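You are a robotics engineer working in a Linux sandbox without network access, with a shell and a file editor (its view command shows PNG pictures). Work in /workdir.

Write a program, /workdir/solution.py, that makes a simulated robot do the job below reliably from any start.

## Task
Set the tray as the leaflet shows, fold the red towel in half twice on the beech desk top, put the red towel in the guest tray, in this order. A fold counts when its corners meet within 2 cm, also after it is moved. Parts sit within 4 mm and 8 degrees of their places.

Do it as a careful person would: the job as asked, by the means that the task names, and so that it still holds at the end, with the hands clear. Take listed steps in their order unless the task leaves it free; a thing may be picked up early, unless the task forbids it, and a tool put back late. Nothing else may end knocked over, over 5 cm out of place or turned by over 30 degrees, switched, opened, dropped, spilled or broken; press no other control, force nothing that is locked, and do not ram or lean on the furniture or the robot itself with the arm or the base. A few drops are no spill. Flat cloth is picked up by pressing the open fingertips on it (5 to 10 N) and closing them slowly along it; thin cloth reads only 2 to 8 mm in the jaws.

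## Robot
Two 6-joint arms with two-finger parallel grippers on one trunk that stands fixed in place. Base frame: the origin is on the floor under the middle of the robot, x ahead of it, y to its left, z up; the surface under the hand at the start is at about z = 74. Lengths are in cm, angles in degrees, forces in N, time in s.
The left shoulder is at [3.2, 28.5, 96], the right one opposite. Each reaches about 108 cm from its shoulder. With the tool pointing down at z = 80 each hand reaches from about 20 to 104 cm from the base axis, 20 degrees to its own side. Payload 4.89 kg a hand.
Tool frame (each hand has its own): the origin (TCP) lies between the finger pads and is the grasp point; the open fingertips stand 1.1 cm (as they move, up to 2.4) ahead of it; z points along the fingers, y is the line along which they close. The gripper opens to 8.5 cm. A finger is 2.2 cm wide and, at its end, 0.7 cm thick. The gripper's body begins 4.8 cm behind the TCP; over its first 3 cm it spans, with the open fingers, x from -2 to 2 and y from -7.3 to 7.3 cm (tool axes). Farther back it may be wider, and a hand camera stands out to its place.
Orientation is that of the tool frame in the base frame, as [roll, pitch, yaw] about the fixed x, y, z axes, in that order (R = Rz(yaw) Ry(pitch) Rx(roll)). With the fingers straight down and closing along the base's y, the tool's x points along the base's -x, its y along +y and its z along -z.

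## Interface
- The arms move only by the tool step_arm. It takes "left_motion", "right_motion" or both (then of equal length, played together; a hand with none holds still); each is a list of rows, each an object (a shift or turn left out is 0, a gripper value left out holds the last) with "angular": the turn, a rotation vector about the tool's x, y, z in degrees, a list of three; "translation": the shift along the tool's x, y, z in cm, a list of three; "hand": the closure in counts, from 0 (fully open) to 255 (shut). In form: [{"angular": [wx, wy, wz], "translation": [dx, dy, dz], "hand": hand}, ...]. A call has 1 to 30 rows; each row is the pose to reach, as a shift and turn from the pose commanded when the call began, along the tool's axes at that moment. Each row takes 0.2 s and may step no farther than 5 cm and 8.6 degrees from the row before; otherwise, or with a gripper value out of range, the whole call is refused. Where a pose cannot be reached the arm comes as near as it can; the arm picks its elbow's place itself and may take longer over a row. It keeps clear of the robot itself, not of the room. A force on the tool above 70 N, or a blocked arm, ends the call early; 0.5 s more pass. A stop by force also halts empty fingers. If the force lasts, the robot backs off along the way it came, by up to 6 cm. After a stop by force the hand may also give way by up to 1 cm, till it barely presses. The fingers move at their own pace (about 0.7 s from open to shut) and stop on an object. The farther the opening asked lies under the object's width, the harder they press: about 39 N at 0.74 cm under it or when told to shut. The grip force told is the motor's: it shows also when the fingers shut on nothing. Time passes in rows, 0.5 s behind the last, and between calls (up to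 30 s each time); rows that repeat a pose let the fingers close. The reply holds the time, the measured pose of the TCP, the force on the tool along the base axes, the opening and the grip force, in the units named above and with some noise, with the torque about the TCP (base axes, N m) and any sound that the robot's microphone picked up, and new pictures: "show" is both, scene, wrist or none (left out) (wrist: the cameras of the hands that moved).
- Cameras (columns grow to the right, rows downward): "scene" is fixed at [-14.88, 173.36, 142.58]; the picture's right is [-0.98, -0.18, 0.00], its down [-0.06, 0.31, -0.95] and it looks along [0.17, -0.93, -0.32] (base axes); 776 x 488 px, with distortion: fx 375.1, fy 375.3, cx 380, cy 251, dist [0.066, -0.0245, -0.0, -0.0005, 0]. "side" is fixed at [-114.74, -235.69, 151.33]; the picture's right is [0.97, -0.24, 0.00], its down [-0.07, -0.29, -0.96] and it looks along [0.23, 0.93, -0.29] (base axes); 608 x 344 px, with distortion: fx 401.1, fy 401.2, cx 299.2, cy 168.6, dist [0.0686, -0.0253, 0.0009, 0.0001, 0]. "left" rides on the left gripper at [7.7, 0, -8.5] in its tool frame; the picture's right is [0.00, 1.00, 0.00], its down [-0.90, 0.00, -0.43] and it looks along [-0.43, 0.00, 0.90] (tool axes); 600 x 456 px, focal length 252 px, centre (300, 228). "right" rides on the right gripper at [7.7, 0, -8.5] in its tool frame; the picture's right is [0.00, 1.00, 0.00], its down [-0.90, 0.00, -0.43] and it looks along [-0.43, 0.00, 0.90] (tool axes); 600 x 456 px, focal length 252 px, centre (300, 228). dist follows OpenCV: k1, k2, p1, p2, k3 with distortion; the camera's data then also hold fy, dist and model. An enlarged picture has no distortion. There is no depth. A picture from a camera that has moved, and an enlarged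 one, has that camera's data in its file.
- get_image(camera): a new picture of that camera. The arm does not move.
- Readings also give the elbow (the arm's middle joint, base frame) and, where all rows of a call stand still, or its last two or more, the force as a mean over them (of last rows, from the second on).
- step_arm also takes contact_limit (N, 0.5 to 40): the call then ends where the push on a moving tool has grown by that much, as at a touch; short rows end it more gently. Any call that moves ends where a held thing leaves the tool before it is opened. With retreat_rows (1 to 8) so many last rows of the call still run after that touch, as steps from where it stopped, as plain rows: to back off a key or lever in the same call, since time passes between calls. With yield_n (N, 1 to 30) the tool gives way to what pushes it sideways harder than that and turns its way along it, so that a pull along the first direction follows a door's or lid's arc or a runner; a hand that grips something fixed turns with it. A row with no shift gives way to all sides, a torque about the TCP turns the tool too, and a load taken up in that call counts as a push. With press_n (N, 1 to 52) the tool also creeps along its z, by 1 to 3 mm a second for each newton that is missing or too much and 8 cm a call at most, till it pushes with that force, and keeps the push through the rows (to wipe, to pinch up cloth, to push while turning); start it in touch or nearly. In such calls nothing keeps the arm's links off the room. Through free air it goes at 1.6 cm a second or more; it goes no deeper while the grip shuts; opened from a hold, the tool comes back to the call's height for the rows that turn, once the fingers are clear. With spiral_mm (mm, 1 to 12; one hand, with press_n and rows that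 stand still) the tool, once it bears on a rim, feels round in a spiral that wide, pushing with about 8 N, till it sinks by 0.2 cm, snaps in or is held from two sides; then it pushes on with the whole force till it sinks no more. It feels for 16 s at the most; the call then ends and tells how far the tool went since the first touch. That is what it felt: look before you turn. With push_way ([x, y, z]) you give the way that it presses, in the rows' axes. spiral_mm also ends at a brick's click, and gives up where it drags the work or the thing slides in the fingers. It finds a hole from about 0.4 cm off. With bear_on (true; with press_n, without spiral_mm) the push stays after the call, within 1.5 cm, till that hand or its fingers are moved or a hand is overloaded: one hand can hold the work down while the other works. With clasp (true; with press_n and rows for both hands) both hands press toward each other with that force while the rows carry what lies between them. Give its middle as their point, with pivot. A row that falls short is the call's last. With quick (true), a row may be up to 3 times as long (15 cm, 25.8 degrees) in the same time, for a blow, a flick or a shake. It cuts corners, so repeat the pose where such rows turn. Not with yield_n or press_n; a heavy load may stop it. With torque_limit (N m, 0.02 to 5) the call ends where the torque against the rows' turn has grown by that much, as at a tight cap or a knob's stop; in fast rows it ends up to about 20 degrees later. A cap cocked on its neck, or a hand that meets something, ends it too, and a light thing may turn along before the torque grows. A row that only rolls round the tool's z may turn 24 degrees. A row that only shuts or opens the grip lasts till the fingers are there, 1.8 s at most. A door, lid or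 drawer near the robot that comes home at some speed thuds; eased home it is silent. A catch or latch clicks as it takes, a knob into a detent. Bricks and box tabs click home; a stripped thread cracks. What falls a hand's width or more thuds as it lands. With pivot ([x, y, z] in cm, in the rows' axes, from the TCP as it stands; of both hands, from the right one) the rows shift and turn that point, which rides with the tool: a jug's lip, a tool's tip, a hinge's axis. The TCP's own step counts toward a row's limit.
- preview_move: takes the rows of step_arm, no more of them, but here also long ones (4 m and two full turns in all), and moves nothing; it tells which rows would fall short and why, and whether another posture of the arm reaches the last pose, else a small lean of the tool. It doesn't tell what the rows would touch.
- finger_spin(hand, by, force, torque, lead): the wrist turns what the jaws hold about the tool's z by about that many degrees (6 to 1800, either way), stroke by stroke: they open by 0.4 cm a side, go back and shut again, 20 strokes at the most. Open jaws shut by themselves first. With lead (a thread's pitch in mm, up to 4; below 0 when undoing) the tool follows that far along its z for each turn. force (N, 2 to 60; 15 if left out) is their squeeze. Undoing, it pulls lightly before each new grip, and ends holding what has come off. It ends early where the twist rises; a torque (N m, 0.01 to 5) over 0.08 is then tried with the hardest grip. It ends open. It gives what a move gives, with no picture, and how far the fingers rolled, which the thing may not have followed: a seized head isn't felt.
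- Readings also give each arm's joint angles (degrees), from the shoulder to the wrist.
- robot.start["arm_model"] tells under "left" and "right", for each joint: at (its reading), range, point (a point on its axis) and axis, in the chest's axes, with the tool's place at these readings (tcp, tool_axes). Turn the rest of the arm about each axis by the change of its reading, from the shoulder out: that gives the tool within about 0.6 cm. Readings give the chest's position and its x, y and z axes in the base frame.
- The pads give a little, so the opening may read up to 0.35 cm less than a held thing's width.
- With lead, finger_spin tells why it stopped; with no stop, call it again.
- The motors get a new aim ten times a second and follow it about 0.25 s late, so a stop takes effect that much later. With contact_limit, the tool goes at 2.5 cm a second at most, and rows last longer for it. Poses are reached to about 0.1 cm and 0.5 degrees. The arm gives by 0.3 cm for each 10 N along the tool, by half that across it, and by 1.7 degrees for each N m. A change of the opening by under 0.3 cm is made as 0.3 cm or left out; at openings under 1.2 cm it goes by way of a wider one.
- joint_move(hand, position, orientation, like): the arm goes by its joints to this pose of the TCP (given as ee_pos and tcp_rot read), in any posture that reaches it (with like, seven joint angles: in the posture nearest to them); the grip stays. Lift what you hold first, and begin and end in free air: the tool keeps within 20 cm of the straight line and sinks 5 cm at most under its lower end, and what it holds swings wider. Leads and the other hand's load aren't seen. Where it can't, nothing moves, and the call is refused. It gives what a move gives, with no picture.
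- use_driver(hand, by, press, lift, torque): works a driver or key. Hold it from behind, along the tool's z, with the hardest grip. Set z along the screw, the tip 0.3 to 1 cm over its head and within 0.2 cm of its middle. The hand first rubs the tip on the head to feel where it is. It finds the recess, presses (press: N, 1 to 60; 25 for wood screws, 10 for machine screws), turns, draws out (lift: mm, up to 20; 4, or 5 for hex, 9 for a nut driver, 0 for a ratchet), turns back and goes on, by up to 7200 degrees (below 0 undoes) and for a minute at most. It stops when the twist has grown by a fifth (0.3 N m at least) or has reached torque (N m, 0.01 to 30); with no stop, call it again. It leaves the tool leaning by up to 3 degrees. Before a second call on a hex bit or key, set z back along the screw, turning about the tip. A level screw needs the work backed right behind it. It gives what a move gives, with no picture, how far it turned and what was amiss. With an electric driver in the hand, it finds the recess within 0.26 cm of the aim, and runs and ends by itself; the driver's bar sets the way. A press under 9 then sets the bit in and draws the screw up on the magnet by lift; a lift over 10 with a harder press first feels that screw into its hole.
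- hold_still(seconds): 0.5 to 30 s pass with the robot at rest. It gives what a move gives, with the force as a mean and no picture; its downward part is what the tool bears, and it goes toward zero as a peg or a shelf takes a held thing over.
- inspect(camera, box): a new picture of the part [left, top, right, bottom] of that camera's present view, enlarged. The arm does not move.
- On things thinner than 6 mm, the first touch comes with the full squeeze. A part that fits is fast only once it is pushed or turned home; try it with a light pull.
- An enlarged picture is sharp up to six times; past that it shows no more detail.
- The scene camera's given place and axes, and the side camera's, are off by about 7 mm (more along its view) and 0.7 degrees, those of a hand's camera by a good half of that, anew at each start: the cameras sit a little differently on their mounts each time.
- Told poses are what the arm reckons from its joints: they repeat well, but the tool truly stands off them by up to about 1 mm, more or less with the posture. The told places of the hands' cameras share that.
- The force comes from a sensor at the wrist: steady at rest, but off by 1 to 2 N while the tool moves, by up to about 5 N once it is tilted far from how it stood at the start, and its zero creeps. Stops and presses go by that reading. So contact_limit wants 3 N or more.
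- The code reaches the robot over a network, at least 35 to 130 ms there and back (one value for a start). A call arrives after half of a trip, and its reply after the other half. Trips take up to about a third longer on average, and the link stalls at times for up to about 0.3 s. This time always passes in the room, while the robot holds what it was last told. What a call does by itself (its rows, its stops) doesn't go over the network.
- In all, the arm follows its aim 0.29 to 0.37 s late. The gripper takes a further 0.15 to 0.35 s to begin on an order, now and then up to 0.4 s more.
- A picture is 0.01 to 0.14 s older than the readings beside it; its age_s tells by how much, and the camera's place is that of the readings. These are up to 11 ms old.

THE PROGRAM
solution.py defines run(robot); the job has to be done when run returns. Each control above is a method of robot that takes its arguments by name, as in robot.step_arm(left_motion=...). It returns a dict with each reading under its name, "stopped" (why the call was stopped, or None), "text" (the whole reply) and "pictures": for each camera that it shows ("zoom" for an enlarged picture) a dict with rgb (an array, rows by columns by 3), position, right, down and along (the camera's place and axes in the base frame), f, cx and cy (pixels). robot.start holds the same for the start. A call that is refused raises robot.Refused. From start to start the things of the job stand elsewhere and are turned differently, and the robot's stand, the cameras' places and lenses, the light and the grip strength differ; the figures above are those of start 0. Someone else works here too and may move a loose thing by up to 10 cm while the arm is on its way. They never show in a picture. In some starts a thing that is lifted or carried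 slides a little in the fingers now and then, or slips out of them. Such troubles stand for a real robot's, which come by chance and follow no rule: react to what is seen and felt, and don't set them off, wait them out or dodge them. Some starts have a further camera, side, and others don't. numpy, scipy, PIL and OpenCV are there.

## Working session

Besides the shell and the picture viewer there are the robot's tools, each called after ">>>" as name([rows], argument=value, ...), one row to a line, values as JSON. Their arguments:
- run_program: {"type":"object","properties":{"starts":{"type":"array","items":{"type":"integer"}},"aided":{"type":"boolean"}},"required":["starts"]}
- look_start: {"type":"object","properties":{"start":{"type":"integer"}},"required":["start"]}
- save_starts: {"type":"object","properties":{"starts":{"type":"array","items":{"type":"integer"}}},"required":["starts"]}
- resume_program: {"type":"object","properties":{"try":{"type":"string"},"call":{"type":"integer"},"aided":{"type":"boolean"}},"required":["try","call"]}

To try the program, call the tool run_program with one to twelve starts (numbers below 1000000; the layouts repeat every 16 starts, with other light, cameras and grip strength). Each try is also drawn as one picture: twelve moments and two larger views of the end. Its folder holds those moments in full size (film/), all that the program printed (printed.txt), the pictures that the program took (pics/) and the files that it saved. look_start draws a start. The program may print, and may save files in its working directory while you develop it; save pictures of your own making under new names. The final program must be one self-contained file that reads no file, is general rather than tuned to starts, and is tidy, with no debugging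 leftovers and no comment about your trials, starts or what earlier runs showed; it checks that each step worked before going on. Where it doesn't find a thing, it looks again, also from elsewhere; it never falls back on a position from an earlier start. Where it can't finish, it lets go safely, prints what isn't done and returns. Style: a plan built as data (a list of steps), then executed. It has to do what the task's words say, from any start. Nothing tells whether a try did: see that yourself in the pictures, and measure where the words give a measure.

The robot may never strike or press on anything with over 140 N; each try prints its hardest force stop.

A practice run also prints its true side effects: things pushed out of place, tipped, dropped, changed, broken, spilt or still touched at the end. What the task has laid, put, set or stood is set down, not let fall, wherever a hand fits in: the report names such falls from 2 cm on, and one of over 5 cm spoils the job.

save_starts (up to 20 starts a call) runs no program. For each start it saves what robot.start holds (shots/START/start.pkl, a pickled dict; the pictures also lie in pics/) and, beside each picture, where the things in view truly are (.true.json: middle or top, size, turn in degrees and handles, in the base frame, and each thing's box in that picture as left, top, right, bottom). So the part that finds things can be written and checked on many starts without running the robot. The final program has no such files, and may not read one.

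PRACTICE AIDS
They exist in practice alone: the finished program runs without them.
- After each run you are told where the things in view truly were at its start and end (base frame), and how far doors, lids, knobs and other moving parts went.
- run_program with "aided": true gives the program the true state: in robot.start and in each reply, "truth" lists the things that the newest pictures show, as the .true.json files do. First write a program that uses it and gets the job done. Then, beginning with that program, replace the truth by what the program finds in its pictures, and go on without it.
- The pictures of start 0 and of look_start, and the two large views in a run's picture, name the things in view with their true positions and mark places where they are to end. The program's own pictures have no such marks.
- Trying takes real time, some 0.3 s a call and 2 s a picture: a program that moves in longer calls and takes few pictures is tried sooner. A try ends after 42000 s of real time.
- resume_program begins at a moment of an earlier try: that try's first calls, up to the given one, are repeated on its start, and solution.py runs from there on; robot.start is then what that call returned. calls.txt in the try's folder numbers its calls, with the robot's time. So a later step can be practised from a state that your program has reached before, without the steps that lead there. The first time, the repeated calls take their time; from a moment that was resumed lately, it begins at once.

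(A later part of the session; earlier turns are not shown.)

```bash
cd /workdir && wc -l src/*.py
```

```text
   27 src/a_head.py
  186 src/b_motion.py
  265 src/c_vision.py
  131 src/d_bench.py
  249 src/e_tray.py
  140 src/f_cloth.py
  553 src/g_towel.py
   72 src/h_plan.py
 1623 total
```

```bash
cd /workdir && cat src/g_towel.py
```

```text
# ---------------------------------------------------------------- handling the towel

PINCH_FORCE = 7.0
UPRIGHT = np.zeros(2)


def other_hand(hand):
    return HANDS[1 - HANDS.index(hand)]


def work_centre(bench):
    """The middle of the free desk top beside the tray."""
    return np.array([bench.front + 17.0, max(bench.places[BIG_RING][1] + 41.0, 6.0)])


def fingertips(bench, hand):
    pose = bench.arms.pose(hand)
    return (pose[:3] + tip_length(0.0) * axes_of(pose)[:, 2])[:2]


def hand_at(bench, hand, xy, height, yaw):
    return bench.arms.reaching(hand, xy, bench.desk + height, yaw)


def hands_at(bench, grips, height, opening=0.0):
    """Poses for grips {hand: (place, yaw, lean)}.  A hand that stands close behind the other leans back from it."""
    poses, far = {}, None
    for hand in sorted(grips, key=lambda hand: -grips[hand][0][0]):
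        xy, yaw, lean = grips[hand]
        if far:
            way = grips[far][0] - xy
            needed = poses[far][4:] @ unit(way) + 15.0 - 1.5 * (np.linalg.norm(way) - 15.0)
            lean = lean + max(needed, 0.0) * ramp(unit(way)[0], 0.0, 0.5) * unit(way)
        poses[hand], far = bench.arms.reaching(hand, xy, bench.desk + height, yaw, opening, lean), hand
    return poses


def along_path(stations):
    return {hand: [poses[hand] for poses in stations] for hand in stations[0]}


def see_towel(bench, hand, xy, height=0.3):
    """Look down on the towel with one hand, the other out of the way; if need be from other places."""
    for hand, place in ((hand, xy), ("left", (75.0, 32.0)), ("right", (75.0, -32.0)), ("left", (64.0, 0.0))):
        for _ in range(2):
            above, other = bench.within_reach(hand, pose_at(place, bench.desk + 38.0)), other_hand(hand)
            bench.go_both({hand: [bench.raised(hand, 14.0), above], other: [bench.raised(other, 14.0), bench.parked(other)]},
                          opening=OPEN, show="wrist")
            bench.cloth = Cloth(bench, bench.shown(hand), height)
            snapshot(bench, hand, bench.cloth)
            if bench.cloth.is_whole():
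                return bench.cloth
            if bench.cloth.share < 0.02:
                break
            place = bench.cloth.points.mean(axis=0)
    raise Trouble("the towel is not to be seen")


def holds_cloth(bench, hand):
    return 0.08 < bench.arms.opening(hand) < 1.8


def check_pinch(bench, hands):
    for hand in hands:
        if not holds_cloth(bench, hand):
            raise Trouble(f"the towel is not in the {hand} hand")


def bear(bench, hands, force, **options):
    """Press the fingertips down till they bear with about this force."""
    for _ in range(4):
        bench.arms.rest(hands, 4, press_n=force, **options)
        if min(bench.arms.force(hand)[2] for hand in hands) > 0.6 * force:
            return
    raise Trouble("the fingers do not bear on the towel")


def touch(bench, grips, opening, force=PINCH_FORCE, **options):
    """Press the open fingertips on the cloth, if it still lies as last seen.  Grips are {hand: (place, yaw, lean)}."""
    bench.go_both(along_path([hands_at(bench, grips, height, opening) for height in (12.0, 0.9)]), opening=opening, show="wrist")
    for hand, (xy, _, _) in grips.items():
        close = Cloth(bench, bench.shown(hand))
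        changed = (close.mask != bench.cloth.mask)[close.seen & bench.cloth.seen & within(xy, 10.0)]
        note('   touch', hand, np.round(xy, 1), 'changed %.2f' % np.mean(changed))
        if changed.sum() > 0.35 * len(changed):
            raise Trouble("the towel has been moved")
    bear(bench, list(grips), force, **options)


def pinch(bench, grips, opening):
    """Gather the cloth between the fingertips into a ridge, and raise it a little."""
    arms, hands = bench.arms, list(grips)
    touch(bench, grips, opening)
    if arms.grip(hands, *np.linspace(opening, 1.3, int(opening))[1:], 0.0, press_n=PINCH_FORCE):
        arms.grip(hands, 1.3, 0.0, press_n=PINCH_FORCE)
    carry(bench, {hand: [shifted(arms.pose(hand), z=3.0)] for hand in hands}, step=2.0)
    note('   pinched', [bench.arms.opening(hand) for hand in hands])


def corner_grip(corner, depth, yaw_near=0.0):
    """The grip across a corner, with the yaw nearest to the one given."""
    return corner.tip + depth * corner.inward, yaw_near + wrap(bearing(corner.inward) - yaw_near, 180.0), UPRIGHT


def carry(bench, paths, step=2.5):
    bench.go_both(paths, step=step, show="wrist")
    check_pinch(bench, paths)


def lift(bench, hands, height=9.0):
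    bench.go_both({hand: [bench.within_reach(hand, shifted(bench.arms.pose(hand), z=height))] for hand in hands}, step=3.0)


def let_go(bench, hands, opening=4.5, **options):
    bench.arms.grip(hands, *np.linspace(0.0, opening, 5 if options else 3)[1:], **options)
    lift(bench, hands)


def lay_on_desk(bench, hand):
    """Bring the towel that hangs from this hand over the free desk top, and lay it down there."""
    arms, centre = bench.arms, work_centre(bench)
    yaw = np.clip(arms.pose(hand)[3], -90.0, 90.0)
    way = ((centre, 40.0), (centre + 10.0 * SIDE[hand] * LEFT, 2.5))
    arms.move({hand: [bench.raised(hand, 30.0)] + [hand_at(bench, hand, xy, height, yaw) for xy, height in way]}, step=3.0)
    let_go(bench, [hand])


class Line:
    """The towel hanging between both hands, as from a clothes line."""

    def __init__(self, bench):
        left, right = (fingertips(bench, hand) for hand in HANDS)
        self.bench = bench
        self.middle, self.width, self.angle = (left + right) / 2, gap(left, right), 90.0 + wrap(bearing(left - right) - 90.0)
        self.twists = {hand: bench.arms.pose(hand)[3] - self.angle for hand in HANDS}
        self.height = 3.0

    def _poses(self, middle, height, angle):
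        half = heading(angle) * self.width / 2
        return hands_at(self.bench, {hand: (middle + SIDE[hand] * half, angle + self.twists[hand], UPRIGHT) for hand in HANDS}, height)

    def go(self, *way, angle=90.0):
        """Carry it through these places (its middle, its height), turned so that it runs at this angle toward the left hand."""
        states = [np.array([*self.middle, self.height, self.angle])]
        for middle, height in way:
            count = int(abs(angle - states[-1][3]) / 15.0) + 1
            states += list(np.linspace(states[-1], [*middle, height, angle], count + 1)[1:])
        carry(self.bench, along_path([self._poses(state[:2], *state[2:]) for state in states[1:]]))
        (self.middle, self.height), self.angle = way[-1], angle

    def stretch(self, most):
        """Draw the hands apart till the cloth between them pulls, and keep a width that just holds it straight."""
        arms, more = self.bench.arms, heading(self.angle) * (most - self.width) / 2
        arms.move({hand: [shifted(arms.pose(hand), SIDE[hand] * more)] for hand in HANDS}, step=0.5, contact_limit=3.0)
        check_pinch(self.bench, HANDS)
        self.width = gap(*(fingertips(self.bench, hand) for hand in HANDS)) - 0.7
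        note('   stretched to %.1f' % (self.width + 0.7))


# ---------------------------------------------------------------- spreading the towel

FLAT = np.array([TOWEL_SHORT, TOWEL_LONG])
CORNER_DEPTH = 2.6
WIPE_FORCE = 3.0


def pick_corner(bench, hand):
    """The most pointed corner that has room for the hand and lies within its reach."""
    cloth = bench.cloth
    free = bare_wood([cloth.view], bench.desk) | ~cloth.seen | ndimage.binary_dilation(cloth.mask, disc(1.5))
    things = GRID[~ndimage.binary_closing(free, disc(1.0), border_value=1) & (GRID[..., 0] > bench.front + 3.0)]
    middle = cloth.points.mean(axis=0)

    def cost(corner):
        xy, yaw, _ = corner_grip(corner, 3.0)
        room = np.linalg.norm(things - xy, axis=1).min(initial=10.0)
        reach = min(bench.arms.spare_reach(hand, tip_pose(xy, bench.desk, 0.0, yaw)), xy[0] - bench.front - 1.0)
        evenness = cloth.weave(xy, 5.0)[1]
        return corner.angle - 3.0 * gap(corner.tip, middle) - 80.0 * evenness - 12.0 * room - 15.0 * min(reach, 2.0)

    farthest = cloth.points[np.argmax(np.linalg.norm(cloth.points - middle, axis=1))]
    return min(cloth.corners() or [cloth.corner_at(farthest)], key=cost)


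def fetch(bench):
    """Bring the towel over from the right hand's side of the desk."""
    pinch(bench, {"right": (bench.cloth.points.mean(axis=0), 0.0, UPRIGHT)}, 5.0)
    lay_on_desk(bench, "right")


def trail(bench):
    """Lift the towel by a corner with the left hand and draw it out lengthwise on the desk."""
    (x, y), corner = work_centre(bench), pick_corner(bench, "left")
    grip = corner_grip(corner, 2.8)
    pinch(bench, {"left": grip}, 4.8)
    turned = -90.0 if heading(grip[1]) @ corner.inward > 0 else 90.0
    way = (((x - 2.0, y + 6.0), 45.0), ((x - 2.0, y - 24.0), 45.0), ((x - 1.0, y - 14.0), 39.0), ((x, y + 26.0), 2.5))
    carry(bench, {"left": [hand_at(bench, "left", bench.cloth.points.mean(axis=0), 26.0, grip[1])]
                  + [hand_at(bench, "left", place, height, turned) for place, height in way]}, step=3.3)


def lay_diagonal(bench):
    """Take the far end of the trailed towel too, and lay it down creased along its diagonal."""
    (x, y), front = work_centre(bench), bench.front
    cloth = bench.cloth = Cloth(bench, bench.view_from("right", (x, y - 8.0), 36.0))
    snapshot(bench, "right", cloth)
    lengths = np.linalg.norm(cloth.points - fingertips(bench, "left"), axis=1)
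    if lengths.max(initial=0.0) < 24.0:
        raise Trouble("the towel is still bunched up")
    pinch(bench, {"right": corner_grip(cloth.corner_at(cloth.points[np.argmax(lengths)], 6.0), 3.0, 90.0)}, 6.0)
    line = Line(bench)
    line.width, line.twists = line.width - 1.0, {"left": bench.arms.pose("left")[3] - 90.0, "right": 0.0}
    line.go(((x, y), 12.0), ((front + 28.0, y), 25.0))
    line.stretch(44.0)
    line.go(((front + 31.0, y), 23.0), ((front + 26.0, y), 18.0), ((front + 8.0, y), 1.2))
    let_go(bench, HANDS)


def lay_flat(bench, corners, turn_over=False):
    """Lift a long edge by its left and right corner till the towel hangs open, and lay it down with that edge leading.

    Laid away from the robot, its tail is drawn over the desk's edge, which combs it out.
    """
    (left, right), (x, y), front = corners, work_centre(bench), bench.front
    normal = across(left.tip - right.tip)
    outward = np.sign(normal[0] * (normal @ (left.tip - bench.cloth.points.mean(axis=0))))
    yaws = {hand: 45.0 * SIDE[hand] * outward for hand in HANDS}
    pinch(bench, {hand: corner_grip(corner, CORNER_DEPTH, 0.8 * yaws[hand]) for hand, corner in zip(HANDS, corners)}, 2 * CORNER_DEPTH)
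    line = Line(bench)
    line.width, line.twists = min(line.width, 31.0), {hand: yaws[hand] - 90.0 for hand in HANDS}
    line.go(((x, y), 14.0), ((x - 8.0 * outward, y), 28.0))
    line.stretch(38.0)
    if outward > 0 or turn_over:
        line.go(((front - 4.0, y), 27.5))
        line.go(((front - 2.0, y), 22.5), ((front + 12.0, y), 10.0), ((front + 28.0, y), 2.0 if turn_over else 0.7))
    else:
        line.go(((front + 33.0, y), 27.5), ((front + 29.0, y), 23.5), ((front + 6.0, y), 0.7))
    if turn_over:
        let_go(bench, HANDS, 2 * CORNER_DEPTH)
    else:
        bear(bench, HANDS, 4.0)
        let_go(bench, HANDS, 2 * CORNER_DEPTH, press_n=4.0)


def lies_open(bench):
    """Whether the towel lies in one layer, but for its corners, with room to work all round it."""
    box = bench.cloth.box
    ahead, aside = box.centre - work_centre(bench)
    note('   open? share %.2f' % bench.cloth.share, box.centre.round(1), box.size.round(1), round(box.skew, 1))
    return bench.cloth.share > 0.8 and np.all(box.size > FLAT - 5.5) and abs(box.skew) < 12.0 and abs(ahead) < 3.5 and abs(aside) < 6.0


def spread_towel(bench):
    """Open the towel out, each time from the edge that lies best."""
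    lays = 0
    see_towel(bench, "left", bench.cloth.box.centre if bench.cloth else work_centre(bench) + 18.0 * LEFT)
    for _ in range(7):
        if lies_open(bench):
            return
        corners = lays < 2 and bench.cloth.free_edge()
        lays = lays + 1 if corners else 0
        if corners:
            lay_flat(bench, corners)
        elif bench.cloth.box.centre[1] < work_centre(bench)[1] - 18.0:
            fetch(bench)
        else:
            trail(bench)
            lay_diagonal(bench)
        see_towel(bench, "left", work_centre(bench), 0.2)


def wipe(bench, hand, start, end):
    """Stroke over the cloth with the shut fingers."""
    last = hand_at(bench, hand, end, 0.6, wrap(bearing(end - start) + 90.0, 180.0))
    first = shifted(last, start - end)
    bench.go(hand, bench.raised(hand, 8.0), shifted(first, z=5.0), first, opening=0.0)
    bear(bench, [hand], WIPE_FORCE)
    bench.go(hand, shifted(bench.arms.pose(hand), end - start), step=1.5, press_n=WIPE_FORCE, show="wrist")


def wipe_corners(bench, corners):
    """Hold the towel's middle down with one hand, and stroke these corners out with the other."""
    box = bench.cloth.box
    missing = np.clip(FLAT - box.size, 0.0, 5.0)
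    for hand in HANDS:
        own, holder = corners[corners[:, 1] == SIDE[hand]], other_hand(hand)
        if len(own):
            bench.go(hand, bench.raised(hand, 14.0), hand_at(bench, hand, box.centre + 24.0 * SIDE[hand] * LEFT, 14.0, 0.0))
            grip = (box.centre - 4.0 * SIDE[hand] * LEFT, 0.0, UPRIGHT)
            bench.go(holder, bench.raised(holder, 10.0), *(hands_at(bench, {holder: grip}, height, 7.0)[holder] for height in (10.0, 0.6)), opening=7.0)
            bear(bench, [holder], 10.0, bear_on=True)
            for signs in own:
                way, end = unit(signs * (missing + 3.0)) @ box.axes, box.corner(signs, -0.7 * missing - 1.2)
                start = end - (12.0 + np.linalg.norm(missing)) * way
                wipe(bench, hand, start, end - way * max(bench.front + 0.8 - end[0], 0.0) / abs(way[0]))
            lift(bench, HANDS, 8.0)
    see_towel(bench, "left", box.centre, 0.2)


def short_corners(bench):
    shortfalls = bench.cloth.shortfalls(FLAT)
    note('   flat? share %.2f' % bench.cloth.share, bench.cloth.box.size.round(1), 'short', shortfalls.round(1))
    return CORNERS[shortfalls > 0.9]


def lies_flat(bench):
    return lies_open(bench) and not len(short_corners(bench))


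def smooth_towel(bench):
    """Stroke the corners out.  One that stays short is tucked under, so the towel is turned over to get at it."""
    for turn_over in (False, True):
        if turn_over:
            cloth = bench.cloth
            tips = [cloth.points[np.argmax(cloth.points @ (signs @ cloth.box.axes))] for signs in CORNERS[1:3]]
            lay_flat(bench, [cloth.corner_at(tip) for tip in tips], turn_over=True)
            see_towel(bench, "left", work_centre(bench), 0.2)
        short_corners(bench)
        corners = CORNERS
        for _ in range(2):
            if not lies_open(bench):
                return
            wipe_corners(bench, corners)
            corners = short_corners(bench)
            if not len(corners) and not force_flip(turn_over):
                return
            if not len(corners):
                break


# ---------------------------------------------------------------- folding the towel

HALVED = np.array([18.9, TOWEL_SHORT])
QUARTERED = np.array([18.9, 13.1])
COMPARTMENT = np.array([24.4, 19.8])
OVERHANG = 2.6
SKEW = 12.0


def crease_ends(cloth, inset):
    """The near and the far end of the line that halves the towel between its left and its right edge."""
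    away, left = cloth.box.axes
    ends = []
    for side in (-1.0, 1.0):
        middle = cloth.beside(1, side, 1.5, 4.5).mean()
        ends.append(middle * left + (cloth.span(side * away, left, middle - 2.5, middle + 2.5)[1] - inset) * side * away)
    return ends


def fold_once(bench):
    """Lift the towel by its middle line, so that its halves hang side by side, and lay it down over the desk's edge.

    It is laid askew, so that the left pair of corners juts out over the edge where the jaws can get under it.
    """
    near, far = crease_ends(bench.cloth, 1.6)
    yaw, way, angle = bearing(far - near), heading(SKEW), 90.0 + SKEW
    pinch(bench, {"left": (far, yaw, UPRIGHT), "right": (near, yaw, UPRIGHT)}, 5.0)
    line = Line(bench)
    line.width -= 0.3
    line.go((line.middle, TOWEL_LONG / 2), angle=line.angle)
    line.stretch(line.width + 4.0)
    end = np.array([bench.front - OVERHANG, work_centre(bench)[1] + 11.0]) + 17.3 * way - TOWEL_SHORT / 2 * across(way)
    line.go((end - 23.0 * way, 20.0), angle=angle)
    line.go(*((end - back * way, height) for back, height in ((22.0, 15.0), (17.0, 11.5), (4.0, 2.5), (0.0, 0.7))), angle=angle)
    let_go(bench, HANDS, 4.0)
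    see_towel(bench, "right", work_centre(bench) - 6.0 * AHEAD, 0.4)


def is_halved(bench):
    cloth = bench.cloth
    depths, width = [np.ptp(cloth.beside(0, side)) for side in (-1.0, 1.0)], np.ptp(cloth.beside(1, -1.0))
    note('   halved? share %.3f' % cloth.share, cloth.box.centre.round(1), cloth.box.size.round(2), round(cloth.box.skew, 1), np.round(depths, 2), round(width, 2), cloth.shortfalls(cloth.box.size).round(1))
    return np.all(np.abs(cloth.box.size - HALVED) < 2.0) and max(depths) < HALVED[0] + 1.5 and width < HALVED[1] + 2.0


def turned(xy, about, angle):
    offset = xy - about
    return about + offset[0] * heading(angle) + offset[1] * heading(angle + 90.0)


def slide(bench, xy, crest, shift, turn, height):
    """Press on the crest of a crease, which ties the layers together, and slide and turn the towel by it."""
    note('   slide', xy.round(1), np.round(shift, 1), round(turn, 1))
    centre = turned(bench.cloth.box.centre, xy, turn) + shift
    touch(bench, {"right": (xy, wrap(bearing(crest) + 45.0, 180.0) + 45.0, UPRIGHT)}, 7.5)
    pose = bench.arms.pose("right")
    bench.go("right", pose_at(pose[:2] + shift, pose[2], pose[3] + turn, pose[4:]), step=0.8, press_n=6.0)
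    see_towel(bench, "right", centre, height)


def level(bench, xy, height, way, lean=75.0, roll=90.0):
    """A pose with the fingers pointing nearly level along this way, one above the other."""
    return tip_pose(xy, bench.desk + height, 0.0, bearing(way) + roll, lean * way)


def opened(pose, opening):
    """The pose at which the lower fingertip stands where it does with the jaws shut at the pose given."""
    _, jaws, along = axes_of(pose).T
    shift = (tip_length(0.0) - tip_length(opening)) * along + np.sign(jaws[2]) * jaws * opening / 2
    return shifted(pose, shift[:2], shift[2])


def clamp(bench, xy, way):
    """Take the layers that jut out over the desk's edge flat between the right hand's jaws.  Returns where."""
    arms = bench.arms

    def before_edge(distance):
        return xy + way * (bench.front - distance - FINGER_WIDTH / 2 * abs(way[1]) - xy[0]) / way[0]

    below = opened(level(bench, before_edge(0.45), -2.1, way), 5.5)
    bench.go("right", level(bench, before_edge(8.0), 17.0, way, 50.0), shifted(below, -6.0 * way), opening=5.5)
    bench.go("right", below, step=2.0, show="wrist")
    bench.go("right", opened(level(bench, before_edge(0.8), -0.4, way), 5.5), step=0.7, show="wrist")
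    arms.grip_moving({"right": opened(level(bench, before_edge(0.5), -0.2, way), 1.3)}, 5.5, 1.3)
    arms.grip(["right"], 1.3, 0.0, show="wrist")
    note('   clamped', arms.opening("right"))
    if not holds_cloth(bench, "right") or np.linalg.norm(arms.force("right")) > 10.0:
        raise Trouble("the jaws did not close on the towel alone")
    return before_edge(0.5)


def unclamp(bench):
    """Open the right hand's jaws upward and draw the lower finger out from under the cloth."""
    pose = opened(bench.arms.pose("right"), 4.0)
    bench.arms.grip_moving({"right": pose}, 0.9, 4.0, show="wrist")
    along = axes_of(pose)[:, 2]
    back = shifted(pose, -4.0 * along[:2], -4.0 * along[2])
    bench.go("right", back, shifted(back, -3.0 * unit(along[:2]), 9.0), step=1.5, show="wrist")


def jut_pair(bench):
    """Turn the halved towel till its left pair of corners juts out as far as the jaws need."""
    for _ in range(3):
        box = bench.cloth.box
        missing = box.corner((-1.0, 1.0))[0] - bench.front + OVERHANG
        note('   overhang %.2f' % (OVERHANG - missing))
        if -0.6 < missing < 0.8:
            return
        turn = np.clip(box.skew + 3.2 * missing, 7.0, 21.0) - box.skew
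        slide(bench, box.corner((1.0, 0.0), 2.0), box.axes[1], np.clip(2.0 * missing, -5.0, 5.0) * box.axes[1], turn, 0.4)
    raise Trouble("the towel's corners do not jut out over the desk's edge")


def fold_twice(bench):
    """Turn the left half over onto the right: its corners in the right hand's jaws, its far end in the left hand's."""
    jut_pair(bench)
    arms, cloth = bench.arms, bench.cloth
    (away, left), yaw = cloth.box.axes, cloth.box.skew
    near_right, near_left = cloth.beside(1, -1.0, 0.7, 3.5)[0], cloth.beside(1, -1.0, 2.5, 5.5)[1]
    far, (far_right, far_left) = cloth.beside(0, 1.0, 3.0, 8.0)[1] - 3.5, cloth.beside(1, 1.0, 2.5, 5.5)
    start = clamp(bench, (near_left - 1.6) * left, away)
    end = start + (near_right + 1.6 - start @ left) * left - 0.3 * away
    touch(bench, {"left": (far * away + (far_left - 1.3) * left, yaw, 2.0 * left)}, 4.0)
    arms.grip_moving({"left": shifted(arms.pose("left"), -1.35 * left)}, 4.0, 1.3, press_n=PINCH_FORCE)
    arms.grip(["left"], 1.3, 0.0, press_n=PINCH_FORCE)
    far_start, far_end = fingertips(bench, "left"), (far - 0.7) * away + (far_right + 3.0) * left

    def arc(share):
        over, up, low = (1 - np.cos(np.pi * share)) / 2, np.sin(np.pi * share), 0.3 + 0.9 * share
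        return {"right": level(bench, start + over * (end - start), low + 9.7 * up, away, 75.0 - 15.0 * share, 90.0 - 180.0 * share),
                "left": hand_at(bench, "left", far_start + over * (far_end - far_start), low + 7.7 * up, yaw)}

    for shares in np.split(np.linspace(0.125, 1.0, 8), 2):
        carry(bench, along_path([arc(share) for share in shares]))
    arms.grip_moving({"left": shifted(arms.pose("left"), -1.5 * left, 0.3)}, 0.9, 3.0)
    bench.go("left", *(bench.within_reach("left", shifted(arms.pose("left"), -1.5 * left, z)) for z in (2.5, 6.0)), step=1.5, show="wrist")
    holder = {"left": (far * away + (far_right + 6.5) * left, yaw, UPRIGHT)}
    bench.go("left", *(hands_at(bench, holder, height, 3.0)["left"] for height in (7.0, 1.3)), step=2.5)
    bear(bench, ["left"], 5.0, bear_on=True, show="wrist")
    unclamp(bench)
    lift(bench, ["left"])
    see_towel(bench, "right", end + 8.0 * away + 5.0 * left, 0.8)


def is_quartered(bench):
    cloth = bench.cloth
    depth, width = np.ptp(cloth.beside(0, -1.0)), np.ptp(cloth.beside(1, -1.0))
    note('   quartered? share %.3f' % cloth.share, cloth.box.centre.round(1), cloth.box.size.round(2), round(cloth.box.skew, 1), round(depth, 2), round(width, 2), cloth.shortfalls(cloth.box.size).round(1))
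    return np.all(np.abs(cloth.box.size - QUARTERED) < 3.0)


# ---------------------------------------------------------------- laying the towel in the tray

def find_tray(bench):
    """The middle of the tray's towel compartment, as the last view of the towel shows it."""
    view, grid = bench.cloth.view, plane(WORK_X, WORK_Y, bench.desk + 1.8)
    guess = np.mean([bench.places[ring][:2] for ring in RINGS], axis=0) - 18.1 * AHEAD
    dark = np.where(view.sees(grid), 1.0 - sample(view.colour("wood"), view.project(grid)), 0.5).astype(np.float32)
    x, y = np.meshgrid(np.arange(-60, 61) * CELL, np.arange(-60, 61) * CELL, indexing="ij")
    outside = np.maximum(-x - 12.85, np.abs(y) - 10.5)
    kernel = np.where((np.abs(outside) < 1.3) & (x < 10.0), -np.sign(outside), 0.0)
    score = cv2.filter2D(dark, -1, (kernel / np.sum(kernel > 0)).astype(np.float32)) * within(guess, 12.0)
    centre = GRID[np.unravel_index(np.argmax(score), score.shape)]
    note('   tray', centre, 'guess', guess.round(1), 'score %.2f' % score.max())
    if score.max() < 0.5:
        bench.cloth.view = bench.view_from("right", guess, 38.0)
        return None
    for shape in RINGS + PARTS:
        bench.places[shape] = bench.places[shape] + np.append(centre - guess, 0.0)
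    return centre


def see_tray(bench):
    for _ in range(2):
        centre = find_tray(bench)
        if centre is not None:
            return centre
    raise Trouble("the tray is not to be seen")


def jut_stack(bench):
    """Slide the folded towel square to the desk's edge, till its stack of corners juts out over it."""
    for _ in range(4):
        cloth, box = bench.cloth, bench.cloth.box
        stack = np.array([cloth.beside(0, -1.0, 1.5, 4.5)[0], box.corner((-1.0, -1.0), 3.0) @ box.axes[1]]) @ box.axes
        note('   overhang %.2f' % (bench.front - stack[0]))
        if -0.4 < bench.front - stack[0] - OVERHANG < 0.7 and abs(box.skew) < 10.0:
            return stack
        xy, turn = box.corner((1.0, 1.0), (8.0, 2.3)), -box.skew - 2.0
        slide(bench, xy, box.axes[0], (bench.front - OVERHANG - 0.3 - turned(stack, xy, turn)[0]) * AHEAD, turn, 0.8)
    raise Trouble("the towel's corners do not jut out over the desk's edge")


def stow_towel(bench):
    """Take all four corners in the jaws, so that they stay together, and lay the towel down in the tray."""
    stack = jut_stack(bench)
    box, tray = bench.cloth.box, see_tray(bench)
    start = clamp(bench, stack, box.axes[0])
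    if bench.arms.opening("right") < 0.33:
        raise Trouble("not all layers of the towel are in the jaws")
    lever = box.axes @ (box.corner((1.0, 0.0), QUARTERED[0] / 2) - start)
    way, end = unit(lever), tray - lever
    hang = way @ (lever + QUARTERED / 2) + 0.5

    def pose(xy, height, pitch, ahead=AHEAD):
        axes = swing(-pitch * turned(way, UPRIGHT, bearing(ahead))) @ axes_of(level(bench, xy, 0.0, ahead, 90.0))
        return pose_of(np.append(xy, bench.desk + height) - tip_length(0.0) * axes[:, 2], axes, 90.0)

    rise = ((1.5, 5.0, 25.0), (6.0, 13.0, 45.0), (11.0, hang + 3.0, 65.0))
    descent = ((hang - 3.0, hang + 0.5, 65.0), (0.5 * hang, 0.78 * hang, 58.0), (2.8, 7.5, 52.0), (0.0, 2.1, 50.0))
    carry(bench, {"right": [pose(start + out * way @ box.axes, height, pitch, box.axes[0]) for out, height, pitch in rise]
                  + [pose(end + (hang - 2.0) * way, hang + 3.5, 65.0)]})
    carry(bench, {"right": [pose(end + out * way, height, pitch) for out, height, pitch in descent]}, step=2.0)
    unclamp(bench)
    see_towel(bench, "right", tray, 1.3)


def is_stowed(bench):
    reach = np.abs(bench.cloth.points - see_tray(bench)).max(axis=0)
    note('   stowed?', reach)
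    return is_quartered(bench) and np.all(reach < COMPARTMENT / 2 + 0.8)
```

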